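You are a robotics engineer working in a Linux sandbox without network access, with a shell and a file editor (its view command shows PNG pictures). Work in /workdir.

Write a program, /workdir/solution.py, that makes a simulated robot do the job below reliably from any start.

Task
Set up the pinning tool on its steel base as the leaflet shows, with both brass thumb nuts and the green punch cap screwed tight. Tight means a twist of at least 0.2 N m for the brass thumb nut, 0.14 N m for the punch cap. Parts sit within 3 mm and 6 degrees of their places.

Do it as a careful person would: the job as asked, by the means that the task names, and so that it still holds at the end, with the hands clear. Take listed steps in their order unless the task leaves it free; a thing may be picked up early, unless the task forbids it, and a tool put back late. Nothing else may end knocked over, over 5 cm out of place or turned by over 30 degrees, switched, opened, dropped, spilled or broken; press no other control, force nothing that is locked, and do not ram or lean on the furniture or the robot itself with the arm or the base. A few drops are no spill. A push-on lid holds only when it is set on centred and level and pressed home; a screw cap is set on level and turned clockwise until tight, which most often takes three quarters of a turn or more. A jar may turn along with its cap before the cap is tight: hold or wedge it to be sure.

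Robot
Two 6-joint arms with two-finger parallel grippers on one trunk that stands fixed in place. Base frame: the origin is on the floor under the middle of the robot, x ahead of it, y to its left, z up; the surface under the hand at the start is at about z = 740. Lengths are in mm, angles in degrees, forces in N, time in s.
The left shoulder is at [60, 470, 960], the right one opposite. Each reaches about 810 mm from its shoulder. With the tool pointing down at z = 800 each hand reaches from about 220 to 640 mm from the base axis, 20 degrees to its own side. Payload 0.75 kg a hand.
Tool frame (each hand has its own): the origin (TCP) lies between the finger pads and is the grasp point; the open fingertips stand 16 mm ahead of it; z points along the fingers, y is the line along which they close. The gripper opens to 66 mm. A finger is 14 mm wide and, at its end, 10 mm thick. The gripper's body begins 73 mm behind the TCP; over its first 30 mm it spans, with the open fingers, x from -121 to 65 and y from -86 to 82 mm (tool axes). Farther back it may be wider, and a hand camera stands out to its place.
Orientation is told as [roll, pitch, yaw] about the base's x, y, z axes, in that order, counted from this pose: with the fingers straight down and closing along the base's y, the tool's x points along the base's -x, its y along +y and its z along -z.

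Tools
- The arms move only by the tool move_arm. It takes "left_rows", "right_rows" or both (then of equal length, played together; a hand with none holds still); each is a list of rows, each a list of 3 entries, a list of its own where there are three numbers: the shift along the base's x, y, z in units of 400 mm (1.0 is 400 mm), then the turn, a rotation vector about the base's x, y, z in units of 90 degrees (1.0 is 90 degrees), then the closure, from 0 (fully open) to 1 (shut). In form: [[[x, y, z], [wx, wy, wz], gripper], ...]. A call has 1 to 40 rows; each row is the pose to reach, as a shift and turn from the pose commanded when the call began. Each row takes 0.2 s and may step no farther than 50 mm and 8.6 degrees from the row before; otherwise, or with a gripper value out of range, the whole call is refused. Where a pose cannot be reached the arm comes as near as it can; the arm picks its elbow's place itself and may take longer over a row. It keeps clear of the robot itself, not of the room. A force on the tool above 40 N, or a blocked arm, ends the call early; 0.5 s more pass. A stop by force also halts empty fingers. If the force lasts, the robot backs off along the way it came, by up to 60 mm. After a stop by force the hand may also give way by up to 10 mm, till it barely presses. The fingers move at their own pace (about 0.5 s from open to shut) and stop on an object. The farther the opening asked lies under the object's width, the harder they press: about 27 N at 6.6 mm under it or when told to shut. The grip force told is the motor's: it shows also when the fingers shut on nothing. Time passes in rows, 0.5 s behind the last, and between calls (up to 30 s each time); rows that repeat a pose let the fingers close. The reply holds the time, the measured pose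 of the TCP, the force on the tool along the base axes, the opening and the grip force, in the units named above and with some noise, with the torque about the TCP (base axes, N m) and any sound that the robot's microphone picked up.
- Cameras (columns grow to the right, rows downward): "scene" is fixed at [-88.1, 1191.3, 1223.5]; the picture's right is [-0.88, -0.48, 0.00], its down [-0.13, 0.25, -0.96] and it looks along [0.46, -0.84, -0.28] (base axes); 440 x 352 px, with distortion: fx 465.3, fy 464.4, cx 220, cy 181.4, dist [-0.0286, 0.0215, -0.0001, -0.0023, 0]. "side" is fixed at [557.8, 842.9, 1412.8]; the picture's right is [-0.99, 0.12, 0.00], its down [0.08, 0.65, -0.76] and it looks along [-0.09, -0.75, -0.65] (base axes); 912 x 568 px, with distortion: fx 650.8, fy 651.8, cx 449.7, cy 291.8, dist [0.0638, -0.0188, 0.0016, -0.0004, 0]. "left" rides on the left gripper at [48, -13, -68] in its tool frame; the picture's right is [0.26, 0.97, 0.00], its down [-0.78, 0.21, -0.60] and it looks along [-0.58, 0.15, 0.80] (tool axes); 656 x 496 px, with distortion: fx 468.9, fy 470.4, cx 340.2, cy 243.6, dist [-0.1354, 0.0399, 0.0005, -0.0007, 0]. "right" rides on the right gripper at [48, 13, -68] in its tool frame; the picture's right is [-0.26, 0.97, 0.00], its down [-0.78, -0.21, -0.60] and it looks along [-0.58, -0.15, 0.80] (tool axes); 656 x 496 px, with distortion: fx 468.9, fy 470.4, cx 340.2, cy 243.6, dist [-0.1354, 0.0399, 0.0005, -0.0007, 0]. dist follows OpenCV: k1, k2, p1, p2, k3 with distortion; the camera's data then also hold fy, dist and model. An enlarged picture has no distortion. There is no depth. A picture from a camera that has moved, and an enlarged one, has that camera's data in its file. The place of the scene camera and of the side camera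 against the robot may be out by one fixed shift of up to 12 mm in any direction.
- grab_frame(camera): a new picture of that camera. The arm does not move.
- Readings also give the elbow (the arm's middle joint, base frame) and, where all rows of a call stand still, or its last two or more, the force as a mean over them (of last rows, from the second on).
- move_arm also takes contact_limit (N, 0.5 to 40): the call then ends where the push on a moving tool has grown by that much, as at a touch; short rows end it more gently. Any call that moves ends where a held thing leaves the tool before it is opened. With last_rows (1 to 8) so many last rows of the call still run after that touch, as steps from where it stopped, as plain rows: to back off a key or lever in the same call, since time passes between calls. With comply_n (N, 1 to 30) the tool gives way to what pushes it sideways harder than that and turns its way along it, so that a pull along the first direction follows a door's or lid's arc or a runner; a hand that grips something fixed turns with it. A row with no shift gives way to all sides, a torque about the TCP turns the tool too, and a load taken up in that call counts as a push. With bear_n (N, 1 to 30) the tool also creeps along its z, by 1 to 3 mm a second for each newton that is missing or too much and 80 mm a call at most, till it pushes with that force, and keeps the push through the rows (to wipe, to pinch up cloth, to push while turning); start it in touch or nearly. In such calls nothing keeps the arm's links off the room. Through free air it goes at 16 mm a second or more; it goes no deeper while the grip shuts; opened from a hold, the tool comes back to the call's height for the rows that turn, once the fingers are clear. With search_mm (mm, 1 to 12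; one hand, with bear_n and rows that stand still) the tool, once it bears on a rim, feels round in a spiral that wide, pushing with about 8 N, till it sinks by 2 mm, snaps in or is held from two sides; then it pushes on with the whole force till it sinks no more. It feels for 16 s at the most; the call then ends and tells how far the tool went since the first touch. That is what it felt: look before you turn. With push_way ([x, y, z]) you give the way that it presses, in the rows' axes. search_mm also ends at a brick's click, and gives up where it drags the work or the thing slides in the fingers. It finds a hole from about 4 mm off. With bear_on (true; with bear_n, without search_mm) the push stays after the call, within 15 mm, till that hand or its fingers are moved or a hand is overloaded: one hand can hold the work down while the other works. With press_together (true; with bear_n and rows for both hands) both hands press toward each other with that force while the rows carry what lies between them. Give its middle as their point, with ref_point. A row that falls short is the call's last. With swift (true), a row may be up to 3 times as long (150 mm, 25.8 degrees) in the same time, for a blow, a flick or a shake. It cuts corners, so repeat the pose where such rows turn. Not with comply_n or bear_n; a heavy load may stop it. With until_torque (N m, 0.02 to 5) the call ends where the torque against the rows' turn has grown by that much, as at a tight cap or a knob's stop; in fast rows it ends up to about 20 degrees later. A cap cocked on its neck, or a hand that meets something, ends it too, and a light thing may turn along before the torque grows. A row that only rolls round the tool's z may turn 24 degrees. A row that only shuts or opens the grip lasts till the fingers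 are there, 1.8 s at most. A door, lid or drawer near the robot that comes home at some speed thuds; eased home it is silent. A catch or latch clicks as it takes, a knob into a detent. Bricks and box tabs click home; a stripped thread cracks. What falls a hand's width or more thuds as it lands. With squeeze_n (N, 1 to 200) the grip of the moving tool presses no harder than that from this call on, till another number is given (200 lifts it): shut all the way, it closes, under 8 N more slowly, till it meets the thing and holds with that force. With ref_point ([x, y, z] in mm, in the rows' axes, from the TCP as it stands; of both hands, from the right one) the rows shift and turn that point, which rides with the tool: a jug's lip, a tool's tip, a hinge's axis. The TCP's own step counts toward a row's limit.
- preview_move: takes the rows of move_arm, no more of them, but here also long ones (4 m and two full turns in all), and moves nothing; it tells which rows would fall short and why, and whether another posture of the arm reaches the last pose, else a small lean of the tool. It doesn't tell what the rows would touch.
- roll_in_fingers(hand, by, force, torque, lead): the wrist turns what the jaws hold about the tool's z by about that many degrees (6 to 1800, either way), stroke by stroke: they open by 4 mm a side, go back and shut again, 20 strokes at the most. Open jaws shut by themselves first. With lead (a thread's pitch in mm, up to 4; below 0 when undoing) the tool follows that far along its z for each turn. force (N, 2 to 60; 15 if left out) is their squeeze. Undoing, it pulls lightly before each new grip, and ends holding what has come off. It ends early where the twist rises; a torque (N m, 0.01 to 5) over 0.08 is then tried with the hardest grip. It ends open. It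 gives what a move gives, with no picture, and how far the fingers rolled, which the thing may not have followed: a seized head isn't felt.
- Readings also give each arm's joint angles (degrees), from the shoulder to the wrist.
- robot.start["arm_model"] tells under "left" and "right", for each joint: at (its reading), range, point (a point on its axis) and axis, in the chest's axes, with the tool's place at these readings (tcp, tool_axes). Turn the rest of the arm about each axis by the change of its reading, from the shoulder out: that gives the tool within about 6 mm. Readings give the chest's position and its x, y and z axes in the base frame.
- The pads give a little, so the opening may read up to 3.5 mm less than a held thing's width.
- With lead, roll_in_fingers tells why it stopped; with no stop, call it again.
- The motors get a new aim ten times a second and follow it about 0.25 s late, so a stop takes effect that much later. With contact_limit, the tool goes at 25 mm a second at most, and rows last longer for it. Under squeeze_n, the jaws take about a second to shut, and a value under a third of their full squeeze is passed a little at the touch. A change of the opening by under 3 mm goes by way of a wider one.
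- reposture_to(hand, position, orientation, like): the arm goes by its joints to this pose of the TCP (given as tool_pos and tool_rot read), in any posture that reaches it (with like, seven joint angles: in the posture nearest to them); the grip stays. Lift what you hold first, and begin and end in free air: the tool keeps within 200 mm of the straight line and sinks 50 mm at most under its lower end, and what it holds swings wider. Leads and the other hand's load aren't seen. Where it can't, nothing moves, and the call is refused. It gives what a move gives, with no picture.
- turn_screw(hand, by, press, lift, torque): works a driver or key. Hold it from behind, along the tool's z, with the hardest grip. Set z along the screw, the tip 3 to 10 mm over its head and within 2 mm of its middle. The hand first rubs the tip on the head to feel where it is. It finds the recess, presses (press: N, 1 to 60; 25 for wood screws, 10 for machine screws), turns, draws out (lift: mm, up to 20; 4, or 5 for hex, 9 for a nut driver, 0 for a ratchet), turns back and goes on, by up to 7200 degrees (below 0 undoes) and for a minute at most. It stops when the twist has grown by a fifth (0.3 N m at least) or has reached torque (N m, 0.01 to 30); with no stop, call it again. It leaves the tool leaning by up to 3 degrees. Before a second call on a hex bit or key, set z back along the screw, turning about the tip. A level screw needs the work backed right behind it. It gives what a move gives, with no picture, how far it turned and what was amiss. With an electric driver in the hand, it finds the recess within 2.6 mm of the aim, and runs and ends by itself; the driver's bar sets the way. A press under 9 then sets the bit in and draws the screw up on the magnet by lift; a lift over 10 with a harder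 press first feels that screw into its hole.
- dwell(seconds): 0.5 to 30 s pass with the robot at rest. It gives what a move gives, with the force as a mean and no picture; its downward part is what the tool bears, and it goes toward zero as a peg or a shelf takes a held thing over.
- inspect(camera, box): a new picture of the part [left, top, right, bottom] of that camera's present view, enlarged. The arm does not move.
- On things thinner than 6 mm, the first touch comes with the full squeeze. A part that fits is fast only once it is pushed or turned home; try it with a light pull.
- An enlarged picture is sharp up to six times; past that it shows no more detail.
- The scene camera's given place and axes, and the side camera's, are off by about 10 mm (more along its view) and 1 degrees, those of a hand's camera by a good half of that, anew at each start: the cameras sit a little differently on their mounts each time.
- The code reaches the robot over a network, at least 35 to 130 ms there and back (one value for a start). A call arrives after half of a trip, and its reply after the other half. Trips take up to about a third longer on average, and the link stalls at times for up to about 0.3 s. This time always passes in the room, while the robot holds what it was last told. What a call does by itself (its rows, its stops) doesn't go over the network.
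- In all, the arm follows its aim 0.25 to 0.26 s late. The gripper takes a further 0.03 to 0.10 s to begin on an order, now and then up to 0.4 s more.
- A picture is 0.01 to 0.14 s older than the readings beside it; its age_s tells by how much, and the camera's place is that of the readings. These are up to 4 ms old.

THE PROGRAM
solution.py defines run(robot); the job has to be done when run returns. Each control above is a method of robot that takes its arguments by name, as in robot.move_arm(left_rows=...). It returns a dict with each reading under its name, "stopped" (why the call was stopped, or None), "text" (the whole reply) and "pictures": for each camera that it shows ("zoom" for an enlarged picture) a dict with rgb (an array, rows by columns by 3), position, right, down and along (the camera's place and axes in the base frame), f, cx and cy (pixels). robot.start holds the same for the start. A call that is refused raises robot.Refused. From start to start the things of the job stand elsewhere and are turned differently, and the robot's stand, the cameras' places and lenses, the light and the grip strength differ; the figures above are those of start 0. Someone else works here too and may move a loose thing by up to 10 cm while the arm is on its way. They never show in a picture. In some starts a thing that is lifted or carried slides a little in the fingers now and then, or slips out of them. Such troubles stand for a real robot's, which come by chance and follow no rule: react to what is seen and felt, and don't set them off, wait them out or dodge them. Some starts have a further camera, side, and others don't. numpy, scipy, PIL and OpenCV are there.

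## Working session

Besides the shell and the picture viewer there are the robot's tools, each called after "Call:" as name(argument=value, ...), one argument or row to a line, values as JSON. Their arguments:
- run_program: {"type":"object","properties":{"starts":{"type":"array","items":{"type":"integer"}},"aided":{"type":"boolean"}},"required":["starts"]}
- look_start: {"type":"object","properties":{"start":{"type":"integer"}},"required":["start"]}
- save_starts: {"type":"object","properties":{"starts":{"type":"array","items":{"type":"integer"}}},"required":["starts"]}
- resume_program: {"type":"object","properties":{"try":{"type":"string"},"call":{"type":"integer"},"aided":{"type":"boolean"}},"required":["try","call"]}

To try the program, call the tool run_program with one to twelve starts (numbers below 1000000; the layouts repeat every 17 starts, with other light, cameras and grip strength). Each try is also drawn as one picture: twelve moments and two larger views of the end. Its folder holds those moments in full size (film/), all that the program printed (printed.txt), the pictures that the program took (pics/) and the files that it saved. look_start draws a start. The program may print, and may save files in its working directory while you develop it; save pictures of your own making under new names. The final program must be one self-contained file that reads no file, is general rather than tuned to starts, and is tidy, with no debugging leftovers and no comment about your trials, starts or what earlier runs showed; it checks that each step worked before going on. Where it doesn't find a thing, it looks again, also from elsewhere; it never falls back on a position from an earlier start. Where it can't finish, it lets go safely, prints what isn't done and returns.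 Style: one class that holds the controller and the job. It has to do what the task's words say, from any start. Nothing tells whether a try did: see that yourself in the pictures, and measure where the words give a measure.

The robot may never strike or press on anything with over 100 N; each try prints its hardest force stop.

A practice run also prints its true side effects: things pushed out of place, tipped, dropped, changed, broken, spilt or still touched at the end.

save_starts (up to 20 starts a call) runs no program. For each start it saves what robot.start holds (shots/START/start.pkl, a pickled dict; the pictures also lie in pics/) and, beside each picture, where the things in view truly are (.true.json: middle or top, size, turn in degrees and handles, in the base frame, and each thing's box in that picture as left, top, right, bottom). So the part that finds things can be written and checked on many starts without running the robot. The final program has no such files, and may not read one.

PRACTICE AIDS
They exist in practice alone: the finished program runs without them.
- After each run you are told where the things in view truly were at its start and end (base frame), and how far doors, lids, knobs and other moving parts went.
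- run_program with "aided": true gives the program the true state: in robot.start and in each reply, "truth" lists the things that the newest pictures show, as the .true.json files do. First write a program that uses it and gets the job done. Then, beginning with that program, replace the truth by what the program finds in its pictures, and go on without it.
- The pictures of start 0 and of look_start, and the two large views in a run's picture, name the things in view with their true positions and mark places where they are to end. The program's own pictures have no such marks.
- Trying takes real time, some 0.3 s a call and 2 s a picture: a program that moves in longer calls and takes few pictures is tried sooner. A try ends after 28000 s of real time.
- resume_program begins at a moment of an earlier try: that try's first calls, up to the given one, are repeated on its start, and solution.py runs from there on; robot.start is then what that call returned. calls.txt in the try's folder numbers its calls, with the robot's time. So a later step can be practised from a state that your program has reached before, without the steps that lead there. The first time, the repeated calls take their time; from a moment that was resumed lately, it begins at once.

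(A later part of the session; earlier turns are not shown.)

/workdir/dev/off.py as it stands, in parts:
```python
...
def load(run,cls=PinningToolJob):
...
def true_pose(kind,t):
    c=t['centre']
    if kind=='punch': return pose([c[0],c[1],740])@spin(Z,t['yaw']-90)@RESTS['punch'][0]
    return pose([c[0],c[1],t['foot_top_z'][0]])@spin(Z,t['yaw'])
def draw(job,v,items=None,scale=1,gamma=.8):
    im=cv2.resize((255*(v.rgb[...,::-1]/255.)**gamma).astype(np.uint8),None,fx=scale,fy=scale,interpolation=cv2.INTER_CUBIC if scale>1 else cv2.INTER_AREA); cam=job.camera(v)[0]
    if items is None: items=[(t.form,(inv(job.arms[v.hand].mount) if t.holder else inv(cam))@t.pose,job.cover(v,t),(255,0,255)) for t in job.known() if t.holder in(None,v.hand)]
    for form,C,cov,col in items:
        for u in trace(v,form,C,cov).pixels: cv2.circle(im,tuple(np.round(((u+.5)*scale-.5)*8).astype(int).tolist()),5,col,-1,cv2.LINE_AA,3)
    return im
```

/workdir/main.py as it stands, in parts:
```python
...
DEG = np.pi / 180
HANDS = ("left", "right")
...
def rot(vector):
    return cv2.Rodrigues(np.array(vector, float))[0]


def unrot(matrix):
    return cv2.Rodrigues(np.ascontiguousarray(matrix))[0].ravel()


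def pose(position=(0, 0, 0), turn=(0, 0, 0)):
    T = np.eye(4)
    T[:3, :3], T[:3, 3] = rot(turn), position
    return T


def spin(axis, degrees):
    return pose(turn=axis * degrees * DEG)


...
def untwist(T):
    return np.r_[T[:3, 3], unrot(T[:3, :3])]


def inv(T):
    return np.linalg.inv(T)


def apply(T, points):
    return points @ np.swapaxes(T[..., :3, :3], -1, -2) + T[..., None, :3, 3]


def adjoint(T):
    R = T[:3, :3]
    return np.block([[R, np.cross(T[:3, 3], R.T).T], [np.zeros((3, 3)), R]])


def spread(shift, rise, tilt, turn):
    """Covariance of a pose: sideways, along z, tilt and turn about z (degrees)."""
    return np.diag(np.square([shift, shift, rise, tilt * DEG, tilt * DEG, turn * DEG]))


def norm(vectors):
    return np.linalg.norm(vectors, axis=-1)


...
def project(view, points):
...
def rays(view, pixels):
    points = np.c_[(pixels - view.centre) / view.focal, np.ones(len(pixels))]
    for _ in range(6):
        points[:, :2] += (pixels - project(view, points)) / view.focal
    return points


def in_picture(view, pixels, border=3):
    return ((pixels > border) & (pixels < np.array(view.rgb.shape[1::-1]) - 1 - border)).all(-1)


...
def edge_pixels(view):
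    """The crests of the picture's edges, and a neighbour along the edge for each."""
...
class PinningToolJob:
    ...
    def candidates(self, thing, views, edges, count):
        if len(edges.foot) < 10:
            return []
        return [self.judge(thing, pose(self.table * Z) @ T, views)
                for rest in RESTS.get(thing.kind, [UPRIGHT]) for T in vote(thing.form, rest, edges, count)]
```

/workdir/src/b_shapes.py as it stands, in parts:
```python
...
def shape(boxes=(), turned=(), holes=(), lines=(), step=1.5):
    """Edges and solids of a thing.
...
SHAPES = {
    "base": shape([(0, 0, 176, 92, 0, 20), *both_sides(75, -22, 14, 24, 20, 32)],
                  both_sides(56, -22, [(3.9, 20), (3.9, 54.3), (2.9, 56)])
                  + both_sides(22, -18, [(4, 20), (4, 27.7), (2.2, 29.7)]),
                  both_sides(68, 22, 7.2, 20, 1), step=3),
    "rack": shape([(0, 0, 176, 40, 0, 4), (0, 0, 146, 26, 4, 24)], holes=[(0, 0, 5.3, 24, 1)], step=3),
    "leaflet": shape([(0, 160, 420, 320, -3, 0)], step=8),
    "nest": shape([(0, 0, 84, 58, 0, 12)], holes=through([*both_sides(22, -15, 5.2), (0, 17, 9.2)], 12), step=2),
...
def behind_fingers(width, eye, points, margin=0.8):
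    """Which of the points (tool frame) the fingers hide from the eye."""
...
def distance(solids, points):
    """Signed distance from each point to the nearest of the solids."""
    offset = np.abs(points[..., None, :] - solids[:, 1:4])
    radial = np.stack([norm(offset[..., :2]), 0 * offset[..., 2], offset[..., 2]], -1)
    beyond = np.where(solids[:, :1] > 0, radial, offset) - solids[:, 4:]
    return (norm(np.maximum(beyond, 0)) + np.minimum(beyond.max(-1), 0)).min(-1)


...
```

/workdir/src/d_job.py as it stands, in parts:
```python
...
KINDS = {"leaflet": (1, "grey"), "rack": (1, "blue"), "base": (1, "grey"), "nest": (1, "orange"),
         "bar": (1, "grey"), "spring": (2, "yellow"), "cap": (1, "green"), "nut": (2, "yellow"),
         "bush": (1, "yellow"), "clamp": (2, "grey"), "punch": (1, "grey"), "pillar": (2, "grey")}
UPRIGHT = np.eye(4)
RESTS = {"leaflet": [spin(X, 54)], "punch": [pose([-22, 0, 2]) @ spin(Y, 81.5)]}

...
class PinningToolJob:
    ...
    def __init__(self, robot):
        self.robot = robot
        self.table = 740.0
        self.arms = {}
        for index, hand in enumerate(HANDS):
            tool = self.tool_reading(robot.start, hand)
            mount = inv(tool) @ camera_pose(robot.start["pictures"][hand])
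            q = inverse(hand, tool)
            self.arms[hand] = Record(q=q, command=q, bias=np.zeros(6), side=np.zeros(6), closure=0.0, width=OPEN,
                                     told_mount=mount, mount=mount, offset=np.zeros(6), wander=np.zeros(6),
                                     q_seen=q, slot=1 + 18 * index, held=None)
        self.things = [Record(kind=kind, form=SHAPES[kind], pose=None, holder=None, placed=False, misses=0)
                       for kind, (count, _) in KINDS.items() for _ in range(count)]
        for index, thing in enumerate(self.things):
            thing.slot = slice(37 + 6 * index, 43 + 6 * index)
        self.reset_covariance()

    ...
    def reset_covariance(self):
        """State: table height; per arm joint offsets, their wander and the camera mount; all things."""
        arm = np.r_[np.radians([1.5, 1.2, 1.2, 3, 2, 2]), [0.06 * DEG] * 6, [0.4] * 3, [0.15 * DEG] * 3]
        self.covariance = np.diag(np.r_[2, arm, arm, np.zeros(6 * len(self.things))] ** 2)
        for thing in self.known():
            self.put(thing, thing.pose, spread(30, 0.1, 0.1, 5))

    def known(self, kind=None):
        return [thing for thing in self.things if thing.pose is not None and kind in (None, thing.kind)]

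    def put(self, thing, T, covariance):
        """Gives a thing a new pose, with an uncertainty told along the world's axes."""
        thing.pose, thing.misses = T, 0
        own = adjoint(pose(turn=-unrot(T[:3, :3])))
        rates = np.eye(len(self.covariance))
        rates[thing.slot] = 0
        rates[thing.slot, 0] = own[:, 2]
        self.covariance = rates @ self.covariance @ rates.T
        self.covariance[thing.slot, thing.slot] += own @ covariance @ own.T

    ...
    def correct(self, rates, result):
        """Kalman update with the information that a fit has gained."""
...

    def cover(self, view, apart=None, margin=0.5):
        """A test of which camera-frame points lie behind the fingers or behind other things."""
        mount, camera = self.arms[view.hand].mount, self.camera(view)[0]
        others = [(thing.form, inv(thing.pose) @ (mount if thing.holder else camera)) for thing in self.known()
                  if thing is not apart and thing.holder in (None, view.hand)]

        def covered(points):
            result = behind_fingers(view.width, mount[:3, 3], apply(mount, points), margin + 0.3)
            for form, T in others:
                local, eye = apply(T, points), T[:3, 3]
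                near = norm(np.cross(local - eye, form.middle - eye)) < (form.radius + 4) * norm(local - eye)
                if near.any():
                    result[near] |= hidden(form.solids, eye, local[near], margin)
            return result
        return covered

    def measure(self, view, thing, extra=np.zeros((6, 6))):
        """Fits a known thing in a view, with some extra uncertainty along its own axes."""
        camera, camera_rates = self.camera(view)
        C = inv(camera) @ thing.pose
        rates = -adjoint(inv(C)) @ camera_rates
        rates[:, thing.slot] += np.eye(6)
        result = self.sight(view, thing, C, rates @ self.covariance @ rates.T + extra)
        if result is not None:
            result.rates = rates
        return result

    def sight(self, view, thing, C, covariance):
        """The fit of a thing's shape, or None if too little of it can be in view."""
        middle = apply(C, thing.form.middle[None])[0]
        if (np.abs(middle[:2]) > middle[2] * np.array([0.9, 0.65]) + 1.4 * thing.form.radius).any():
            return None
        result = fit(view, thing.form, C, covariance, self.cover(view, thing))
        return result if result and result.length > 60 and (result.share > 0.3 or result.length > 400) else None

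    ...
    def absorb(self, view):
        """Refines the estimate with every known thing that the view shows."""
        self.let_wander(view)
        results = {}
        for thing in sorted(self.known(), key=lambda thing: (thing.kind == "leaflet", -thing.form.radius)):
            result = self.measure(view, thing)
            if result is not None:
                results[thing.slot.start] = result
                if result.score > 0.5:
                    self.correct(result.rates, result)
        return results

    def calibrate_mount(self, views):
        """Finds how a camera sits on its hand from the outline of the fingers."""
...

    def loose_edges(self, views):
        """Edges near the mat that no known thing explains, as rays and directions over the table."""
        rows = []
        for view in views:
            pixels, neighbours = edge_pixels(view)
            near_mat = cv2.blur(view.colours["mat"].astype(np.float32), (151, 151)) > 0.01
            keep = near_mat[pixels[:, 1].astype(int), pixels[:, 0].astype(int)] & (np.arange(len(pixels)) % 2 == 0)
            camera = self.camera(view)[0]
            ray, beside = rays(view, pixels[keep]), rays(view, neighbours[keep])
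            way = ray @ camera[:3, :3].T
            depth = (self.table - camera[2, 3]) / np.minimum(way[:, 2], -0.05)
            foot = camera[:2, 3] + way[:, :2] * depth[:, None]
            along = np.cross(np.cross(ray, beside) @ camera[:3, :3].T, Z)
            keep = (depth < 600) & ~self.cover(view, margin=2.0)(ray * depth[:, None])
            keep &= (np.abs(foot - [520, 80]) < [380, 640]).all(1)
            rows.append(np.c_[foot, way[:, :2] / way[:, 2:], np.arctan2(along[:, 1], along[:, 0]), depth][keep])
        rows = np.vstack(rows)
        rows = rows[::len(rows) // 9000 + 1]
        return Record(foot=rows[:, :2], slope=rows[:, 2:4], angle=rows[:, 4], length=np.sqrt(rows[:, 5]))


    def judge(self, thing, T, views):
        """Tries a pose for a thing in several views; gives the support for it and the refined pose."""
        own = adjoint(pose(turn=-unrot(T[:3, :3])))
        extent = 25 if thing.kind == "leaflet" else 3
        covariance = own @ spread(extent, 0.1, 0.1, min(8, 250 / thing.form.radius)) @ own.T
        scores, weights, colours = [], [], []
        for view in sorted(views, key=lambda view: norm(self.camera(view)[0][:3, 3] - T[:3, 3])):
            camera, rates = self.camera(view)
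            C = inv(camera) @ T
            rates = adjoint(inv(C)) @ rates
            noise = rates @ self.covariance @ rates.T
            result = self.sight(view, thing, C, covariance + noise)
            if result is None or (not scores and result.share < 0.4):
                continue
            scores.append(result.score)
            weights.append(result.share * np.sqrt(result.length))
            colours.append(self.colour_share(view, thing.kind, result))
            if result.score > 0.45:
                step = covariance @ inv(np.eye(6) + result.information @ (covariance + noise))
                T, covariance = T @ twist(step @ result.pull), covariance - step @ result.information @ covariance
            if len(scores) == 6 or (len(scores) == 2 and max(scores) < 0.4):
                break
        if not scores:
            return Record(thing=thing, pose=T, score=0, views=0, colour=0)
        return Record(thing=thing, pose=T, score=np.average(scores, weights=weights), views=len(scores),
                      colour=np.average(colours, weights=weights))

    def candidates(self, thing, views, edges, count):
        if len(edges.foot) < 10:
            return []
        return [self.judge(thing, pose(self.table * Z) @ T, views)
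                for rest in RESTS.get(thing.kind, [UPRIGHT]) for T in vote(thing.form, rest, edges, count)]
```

View /workdir/v/a.png

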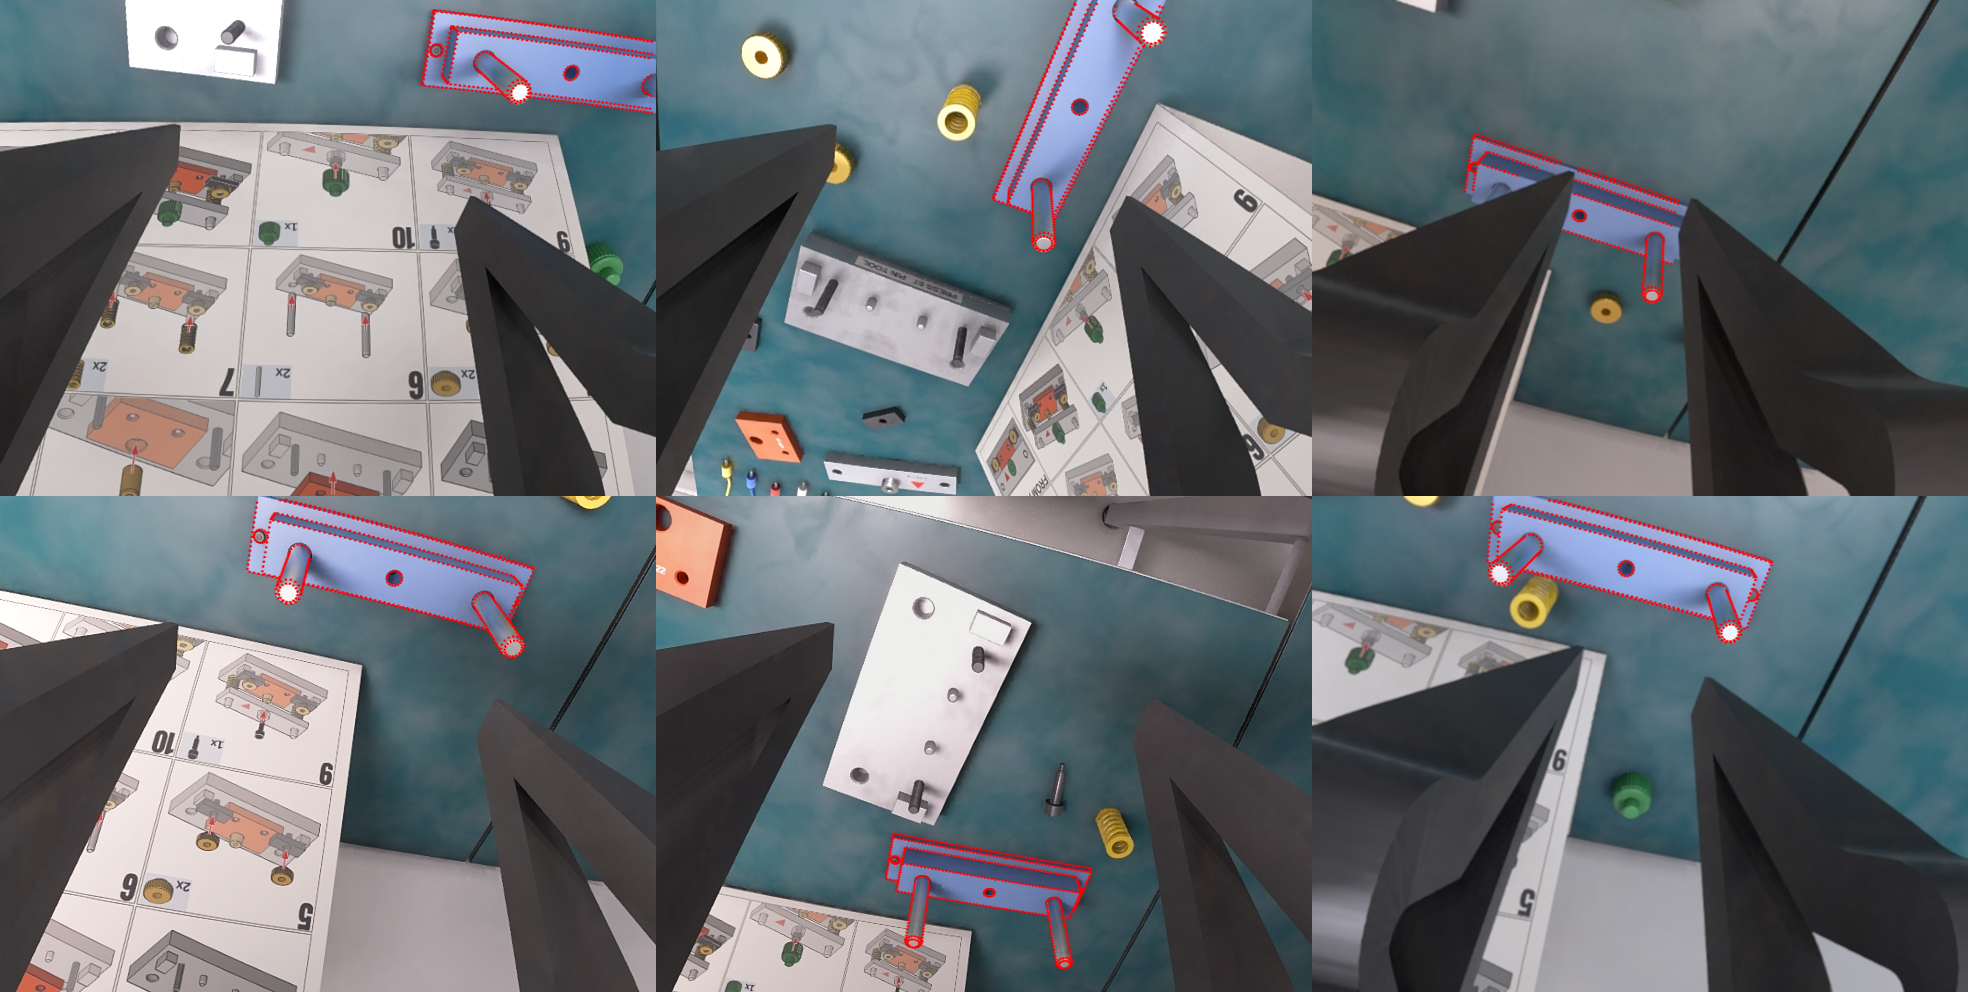

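View /workdir/v/b.png

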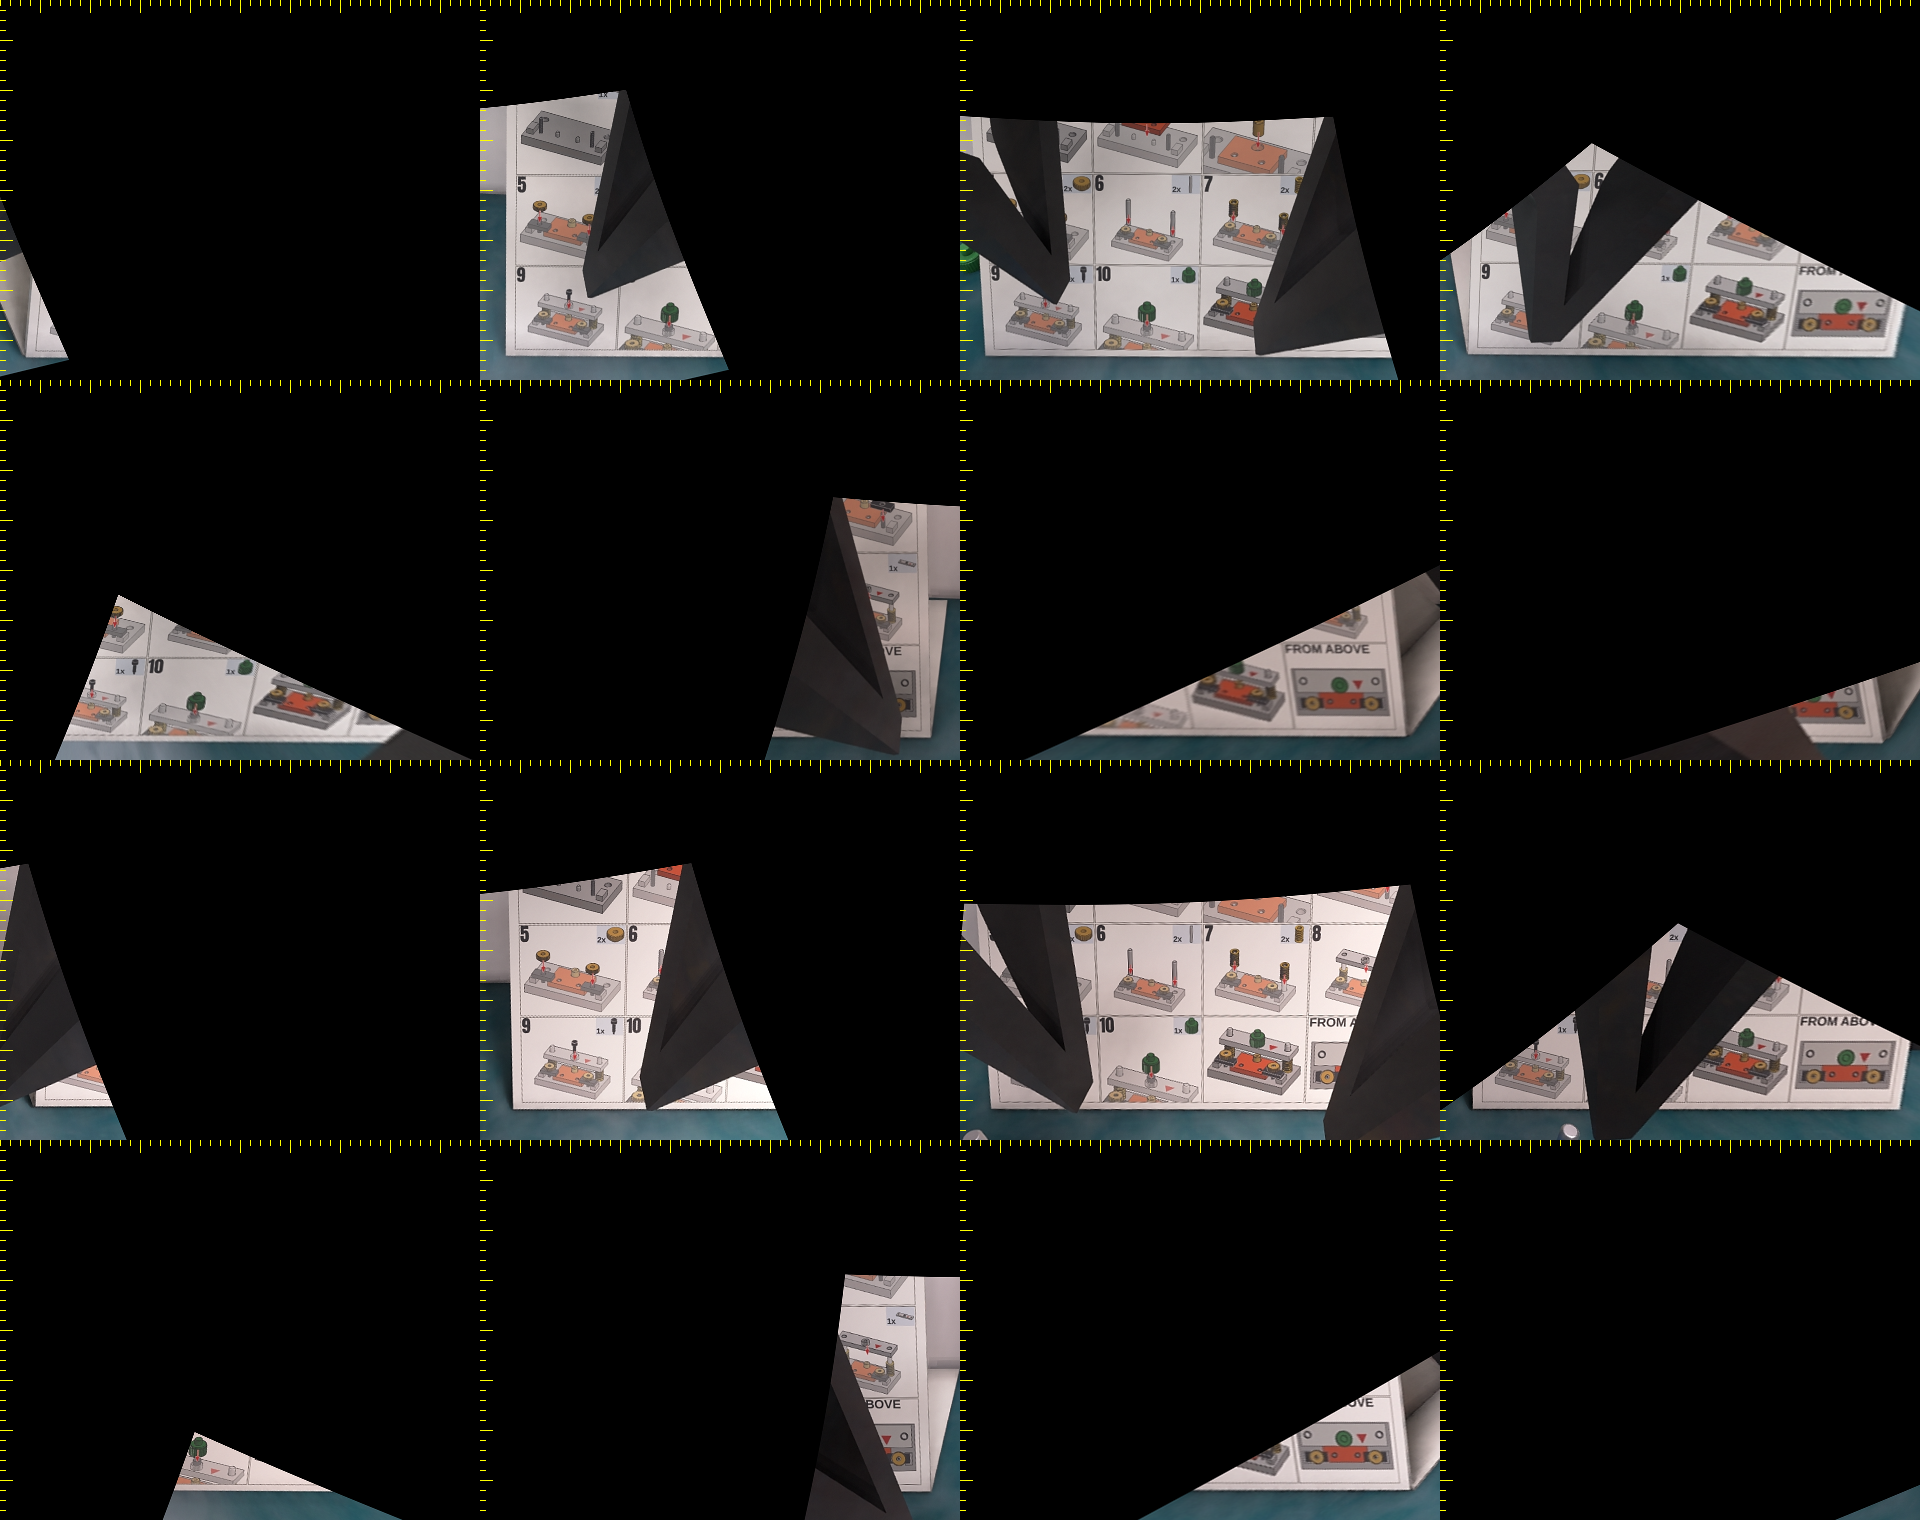

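```bash
cd /workdir
python3 - <<'E'
import re
p='src/b_shapes.py'; s=open(p).read()
s=s.replace('''shape([(0, 0, 176, 40, 0, 4), (0, 0, 146, 26, 4, 24)], holes=[(0, 0, 5.3, 24, 1)], step=3)''','''shape([(0, 0, 180, 48, 0, 6), (0, 0, 156, 32, 6, 26)], holes=[(0, 0, 4.5, 26, 1)], step=3)''')
s=s.replace('''shape([(0, 160, 420, 320, -3, 0)], step=8)''','''shape([(0, 163, 420, 326, -3, 0)], step=8)''')
open(p,'w').write(s)
p='src/d_job.py'; s=open(p).read()
i=s.index('    def loose_edges')
head=s[:i]; tail=s[i:]
head=head.replace('''np.r_[2, arm, arm''','''np.r_[0.5, arm, arm''')
open(p,'w').write(head.rstrip()+'\n')
open('src/e_find.py','w').write('''
    # ------------------------------------------------------------ finding things

'''+tail.replace('\n\n\n    def judge','\n\n    def judge')+'''
    def mat_seen(self, views, places):
        """For places on the table: whether a view shows bare mat there, and whether any shows them at all."""
        points = np.c_[places, np.full(len(places), self.table)]
        bare, shown = np.zeros((2, len(points)), bool)
        for view in views:
            seen, mount = apply(inv(self.camera(view)[0]), points), self.arms[view.hand].mount
            pixels = project(view, seen)
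            clear = in_picture(view, pixels) & (seen[:, 2] > 20) & (norm(seen) < 650)
            clear[clear] = ~behind_fingers(view.width, mount[:3, 3], apply(mount, seen[clear]))
            mat = cv2.blur(view.colours["mat"].astype(np.float32), (5, 5)) > 0.9
            bare[clear] |= mat[pixels[clear, 1].round().astype(int), pixels[clear, 0].round().astype(int)]
            shown |= clear
        return bare, shown

    def find_leaflet(self, views):
        """The standing leaflet covers an oblong of the mat that is bare in front and at both sides."""
        cell, grid = 4, np.mgrid[200:1000:4, -500:700:4]
        bare, shown = self.mat_seen(views, grid.reshape(2, -1).T)
        evidence = (1.5 * bare - 0.5 * shown).astype(np.float32).reshape(grid.shape[1:])
        offsets = np.mgrid[-65:66, -65:66] * cell
        best = (0.7, None)
        for yaw in np.arange(-20, 20.1, 1):
            depth, aside = np.tensordot(rot(-yaw * DEG * Z)[:2, :2], offsets, 1)
            inside = (depth > 0) & (depth < 100) & (np.abs(aside) < 210)
            around = (depth > -24) & (depth < 100) & (np.abs(aside) < 234) & ~inside
            kernel = around / around.sum() - 2 * inside / inside.sum()
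            match = cv2.filter2D(evidence, -1, kernel.astype(np.float32), borderType=cv2.BORDER_CONSTANT)
            if match.max() > best[0]:
                best = (match.max(), pose([*grid.reshape(2, -1)[:, match.argmax()], self.table]) @ spin(Z, yaw - 90))
        if best[1] is not None:
            self.put(self.of("leaflet")[0], best[1] @ spin(X, 54), spread(4, 1, 0.7, 1))
        return best[0]

    def of(self, kind):
        return [thing for thing in self.things if thing.kind == kind]

    def settle_in(self, found, covariance):
        self.put(found.thing, found.pose, covariance)
        if found.thing.kind == "rack":
            for pillar, x in zip(self.of("pillar"), (-58, 58)):
                self.put(pillar, found.pose @ pose([x, 0, 6]), spread(0.3, 0.2, 0.6, 1), found.thing)

    def find_landmark(self, views):
        """Starts off an arm's calibration with one large thing, found in a single view."""
        best = Record(merit=0)
        for view in views:
            edges = self.loose_edges([view], apart=LANDMARKS)
            for kind in LANDMARKS:
                for found in self.candidates(self.of(kind)[0], [view], edges, 2):
                    found.view, found.merit = view, found.score * found.share**0.5 * (found.colour > 0.4)
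                    best = max(best, found, key=lambda entry: entry.merit)
            if best.merit > 0.72:
                break
        if best.merit < 0.5:
            return 0
        if best.thing.pose is None:
            self.settle_in(best, spread(40, 0.1, 0.1, 8))
        expected, rates = self.expect(best.view, best.thing)
        information = inv(spread(1.5, 3, 1, 1))
        self.correct(rates, Record(information=information, pull=information @ untwist(inv(expected) @ best.seen)))
        for view in sorted(views, key=lambda view: norm(view.q - best.view.q)):
            self.absorb(view)
        return best.merit

    def find_things(self, views, kinds):
        """Looks for the missing things of these kinds; the best supported find claims its place first."""
        edges, finds = self.loose_edges(views), []
        for kind in kinds:
            missing = [thing for thing in self.of(kind) if thing.pose is None]
            if missing:
                finds += self.candidates(missing[0], views, edges, 3 if kind in LANDMARKS else 8)
        for found in sorted(finds, key=lambda found: -found.score):
            missing = [thing for thing in self.of(found.thing.kind) if thing.pose is None]
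            middle = apply(found.pose, found.thing.form.middle[None])
            free = all(distance(other.form.solids, apply(inv(other.pose), middle))[0] > 9
                       for other in self.known() if not other.holder)
            self.debug(found, missing, free)
            if missing and free and found.score > 0.55 and found.colour > 0.4 and found.views > 1:
                found.thing = missing[0]
                self.settle_in(found, spread(2, 0.1, 0.1, min(3, 100 / found.thing.form.radius)))
''')
s=open('src/e_find.py').read()
s=s.replace('def loose_edges(self, views):','def loose_edges(self, views, apart=()):').replace("~self.cover(view, margin=2.0)(ray * depth[:, None])","~self.cover(view, apart, 2.0)(ray * depth[:, None])")
s=s.replace('''        scores, weights, colours = [], [], []''','''        scores, weights, colours, first = [], [], [], None''')
s=s.replace('''            scores.append(result.score)''','''            first = first or result
            scores.append(result.score)''')
s=s.replace("score=0, views=0, colour=0)","score=0, views=0, colour=0, share=0)")
s=s.replace("colour=np.average(colours, weights=weights))","colour=np.average(colours, weights=weights), share=first.share, seen=first.pose)")
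s=s.replace("edges = self.loose_edges([view], apart=LANDMARKS)","edges = self.loose_edges([view], self.things)")
open('src/e_find.py','w').write(s)
p='src/d_job.py'; s=open(p).read()
s=s.replace("UPRIGHT = np.eye(4)","LANDMARKS = (\"base\", \"rack\", \"bar\", \"nest\")\nUPRIGHT = np.eye(4)")
s=s.replace('''RESTS = {"leaflet": [spin(X, 54)], "punch"''','''RESTS = {"punch"''')
s=s.replace("def cover(self, view, apart=None, margin=0.5):","def cover(self, view, apart=(), margin=0.5):")
s=s.replace("if thing is not apart and thing.holder in","if thing not in apart and thing.holder in")
s=s.replace("self.cover(view, thing))","self.cover(view, [thing]))")
s=s.replace('''    def put(self, thing, T, covariance):
        """Gives a thing a new pose, with an uncertainty told along the world's axes."""
        thing.pose, thing.misses = T, 0
        own = adjoint(pose(turn=-unrot(T[:3, :3])))
        rates = np.eye(len(self.covariance))
        rates[thing.slot] = 0
        rates[thing.slot, 0] = own[:, 2]
''','''    def put(self, thing, T, covariance, support=None):
        """Sets a thing on the table or on a support, with an uncertainty told along the world's axes."""
        thing.pose, thing.misses = T, 0
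        own = adjoint(pose(turn=-unrot(T[:3, :3])))
        rates = np.eye(len(self.covariance))
        rates[thing.slot] = 0
        if support is None:
            rates[thing.slot, 0] = own[:, 2]
        else:
            rates[thing.slot, support.slot] = adjoint(inv(T) @ support.pose)
''')
s=s.replace('''        camera, camera_rates = self.camera(view)
        C = inv(camera) @ thing.pose
        rates = -adjoint(inv(C)) @ camera_rates
        rates[:, thing.slot] += np.eye(6)
        result =''','''        C, rates = self.expect(view, thing)
        result =''')
s=s.replace('''    def measure(self''','''    def expect(self, view, thing):
        """A thing's pose in the camera's frame, and how its error depends on the state."""
        camera, rates = self.camera(view)
        C = inv(camera) @ thing.pose
        rates = -adjoint(inv(C)) @ rates
        rates[:, thing.slot] += np.eye(6)
        return C, rates

    def measure(self''')
s=s.replace("Record(kind=kind, form=SHAPES[kind], pose=None, holder=None, placed=False, misses=0)\n                       for kind, (count, _) in KINDS.items() for _ in range(count)]","Record(name=f\"{kind} {number + 1}\" if count > 1 else kind, kind=kind, form=SHAPES[kind],\n                              pose=None, holder=None, placed=False, misses=0)\n                       for kind, (count, _) in KINDS.items() for number in range(count)]")
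s=s.replace("results[thing.slot.start] = result","results[thing.name] = result")
open(p,'w').write(s)
E
cat dev/build.py; python3 dev/build.py
sed -i 's/job.cover(v,t)/job.cover(v,[t])/' dev/off.py
cat > dev/u6.py <<'E'
from off import *
class J(PinningToolJob):
    def debug(s,f,missing,free):
        d=[norm(apply(true_pose(k,t),f.thing.form.middle[None])-apply(f.pose,f.thing.form.middle[None]))[0] for k,t in s.truth if k==f.thing.kind]
        ok=d and min(d)<10
        if ok or (f.score>.42 and free): print('   ',f.thing.kind,'TRUE' if ok else 'false',np.round(f.pose[:2,3]),f'{f.score:.2f} c{f.colour:.2f} v{f.views}','' if free else 'taken',end=';')
for run in sys.argv[1:]:
    job,V,truth=load(run,J); job.truth=truth; t0=time.time(); print(run)
    for h in HANDS:
        vs=[v for v in V if v.hand==h]; job.calibrate_mount([vs[i] for i in(0,3,5,7)])
        print(h,job.find_landmark(vs[::-1]),[t.name for t in job.known()],np.degrees(job.arms[h].offset),round(time.time()-t0,1))
    print('leaflet',job.find_leaflet(V))
    job.find_things(V,LANDMARKS); print(round(time.time()-t0,1))
    for v in V: job.absorb(v)
    job.find_things(V,('spring','cap','nut','bush','clamp','punch')); print(round(time.time()-t0,1))
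    for v in V: job.absorb(v)
    print('missing',[t.name for t in job.things if t.pose is None],[np.degrees(a.offset) for a in job.arms.values()],job.table)
    for t in job.known():
        if t.kind=='leaflet': print('leaflet',apply(t.pose,t.form.middle[None]),[x['centre'] for k,x in truth if k=='leaflet'],end=' '); continue
        d=[apply(t.pose,t.form.middle[None])[0]-x['centre'] for k,x in truth if k==t.kind]
        print(t.name,np.round(min(d,key=norm)[:2],1) if d else None,end=' ')
    print(round(time.time()-t0,1))
E
python3 dev/u6.py runs/009_start3 runs/009_start0
```

```text
import glob
open('/workdir/main.py','w').write(''.join(open(f).read() for f in sorted(glob.glob('/workdir/src/*.py'))))
runs/009_start3
left 0.7736651386744123 ['base'] [ 0.16 -0.17  0.28 -0.27  1.59  0.12] 5.2
right 0.8397277401762059 ['base', 'nest'] [-0.06  0.28 -0.65 -0.07  2.63 -1.38] 7.4
leaflet 1.964312
    bar TRUE [ 461. -192.] 0.79 c0.96 v6 ;    rack false [468. 310.] 0.77 c0.96 v6 ;10.4
    spring TRUE [404. 280.] 0.96 c0.94 v4 ;    spring TRUE [269. 129.] 0.94 c1.00 v4 ;    clamp TRUE [275.  -6.] 0.85 c0.92 v4 ;    clamp TRUE [275.  -6.] 0.85 c0.92 v4 taken;    clamp TRUE [427. -79.] 0.84 c0.92 v4 ;    bush TRUE [431. 432.] 0.79 c0.89 v2 ;    cap TRUE [626. 402.] 0.75 c0.99 v4 ;    nut TRUE [332. 208.] 0.73 c0.81 v3 ;    nut TRUE [276. 268.] 0.70 c0.43 v5 ;19.2
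missing ['punch'] [array([ 0.22, -0.31,  0.56, -0.22,  1.35,  0.43]), array([ 0.07,  0.19, -0.36, -0.09,  2.39, -1.22])] 739.569817641442
leaflet [[631.96 122.53 872.12]] [[631.0, 120.0, 873.0]] rack None base [-7.5  0.7] nest [-7.4  1.1] bar [-7.1  1.3] spring 1 [-7.4  1.4] spring 2 [-7.7  1.1] cap [-5.8  2.2] nut 1 [-7.8  1.4] nut 2 [-7.1  1.7] bush [-7.4  1.5] clamp 1 [-7.4  1.5] clamp 2 [-7.4  1.4] pillar 1 [-7.3  1.3] pillar 2 [-7.4  1.2] 21.8
runs/009_start0
left 0.7743497204267398 ['base'] [ 0.31  0.29 -0.44 -3.22  1.15 -3.66] 7.4
right 0.8521192080292227 ['base', 'nest'] [-0.28 -0.09  0.04 -0.53  2.38 -1.15] 11.7
leaflet 1.9010415
15.2
    spring TRUE [446. 217.] 0.95 c1.00 v5 ;    spring TRUE [724. 438.] 0.94 c1.00 v3 ;    clamp TRUE [ 548. -106.] 0.85 c0.98 v5 ;    clamp TRUE [ 548. -106.] 0.85 c0.98 v5 taken;    nut TRUE [715. 350.] 0.74 c0.92 v3 ;    nut TRUE [395. 230.] 0.72 c0.84 v5 ;    cap TRUE [453. 310.] 0.62 c0.92 v5 ;    bush false [ 583. -450.] 0.45 c0.00 v5 ;    spring false [ 609. -485.] 0.44 c0.00 v3 ;    clamp false [611. 311.] 0.44 c0.02 v6 ;    nut false [ 592. -364.] 0.43 c0.00 v6 ;    clamp false [611. 311.] 0.43 c0.02 v6 ;    clamp false [610. 325.] 0.43 c0.01 v5 ;    clamp false [610. 345.] 0.42 c0.00 v6 ;    bush false [ 584. -367.] 0.42 c0.00 v6 ;    nut false [617. -78.] 0.42 c0.00 v5 ;24.4
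missing ['rack', 'bar', 'bush', 'clamp 2', 'punch', 'pillar 1', 'pillar 2'] [array([ 0.71,  0.24, -0.25, -3.18,  0.95, -3.44]), array([-0.29, -0.  ,  0.01, -0.55,  2.42, -1.03])] 739.8021028759593
leaflet [[789.86  92.35 873.28]] [[792.0, 90.0, 873.0]] base [-4.1 -4.3] nest [-5.8 -4.2] spring 1 [-3.  -4.1] spring 2 [-1.8 -5.6] cap [-2.5 -3.8] nut 1 [-3.8 -6. ] nut 2 [-2.9 -4.3] clamp 1 [-5.7 -4.7] 25.7
```

```bash
cd /workdir && python3 - <<'E'
s=open('src/e_find.py').read()
a=s.index('    def loose_edges'); b=s.index('    def judge')
s=s[:a]+'''    def loose_edges(self, views, apart=()):
        """By colour, the edges on the mat that no known thing explains, as rays and directions over the table."""
        rows = []
        for view in views:
            pixels, neighbours = edge_pixels(view)
            near = {name: cv2.blur(mask.astype(np.float32), (41, 41) if name == "mat" else (7, 7))[
                pixels[:, 1].astype(int), pixels[:, 0].astype(int)] > 0.15 for name, mask in view.colours.items()}
            camera, ray = self.camera(view)[0], rays(view, pixels)
            way = ray @ camera[:3, :3].T
            depth = (self.table - camera[2, 3]) / np.minimum(way[:, 2], -0.05)
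            foot = camera[:2, 3] + way[:, :2] * depth[:, None]
            along = np.cross(np.cross(ray, rays(view, neighbours)) @ camera[:3, :3].T, Z)
            keep = near["mat"] & (depth < 520) & (np.abs(foot - [520, 80]) < [380, 640]).all(1)
            keep[keep] = ~self.cover(view, apart, 2.0)((ray * depth[:, None])[keep])
            rows.append(np.c_[foot, way[:, :2] / way[:, 2:], np.arctan2(along[:, 1], along[:, 0]), depth,
                              np.transpose(list(near.values()))][keep])
        rows, edges = np.vstack(rows), {}
        for column, name in enumerate(views[0].colours):
            own = rows[rows[:, 6 + column] > 0]
            own = own[::len(own) // 12000 + 1]
            edges[name] = Record(foot=own[:, :2], slope=own[:, 2:4], angle=own[:, 4], length=np.sqrt(own[:, 5]))
        return edges

'''+s[b:]
s=s.replace('''        if len(edges.foot) < 10:''','''        edges = edges[KINDS[thing.kind][1]]
        if len(edges.foot) < 10:''')
open('src/e_find.py','w').write(s)
E
python3 dev/build.py; cat > dev/u7.py <<'E'
from off import *
class J(PinningToolJob):
    def debug(s,*a): pass
ims=[]
for run in sys.argv[1:]:
    job,V,truth=load(run,J)
    for h in HANDS:
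        vs=[v for v in V if v.hand==h]; job.calibrate_mount([vs[i] for i in(0,3,5,7)]); job.find_landmark(vs[::-1])
    job.find_leaflet(V); E=job.loose_edges(V)
    im=np.zeros((1000,1400,3),np.uint8)
    g=np.mgrid[100:1100:2,-600:800:2]; bare,shown=job.mat_seen(V,g.reshape(2,-1).T)
    im[:]=cv2.resize((60*bare+30*shown).reshape(g.shape[1:]).astype(np.uint8),(1400,1000))[...,None]
    for n,c in dict(grey=(255,255,255),yellow=(0,255,255),green=(0,255,0),blue=(255,100,0),orange=(0,100,255)).items():
        e=E[n]; p=(e.foot+e.slope*6-[100,-600]).astype(int); im[p[:,0],p[:,1]]=c; print(n,len(p),end=' ')
    ims.append(im[::-1,::-1])
grid(ims,1,'v/a.png')
E
python3 dev/u7.py runs/009_start0
```

```text
grey 11428 yellow 5181 green 5361 blue 6154 orange 6548 
```

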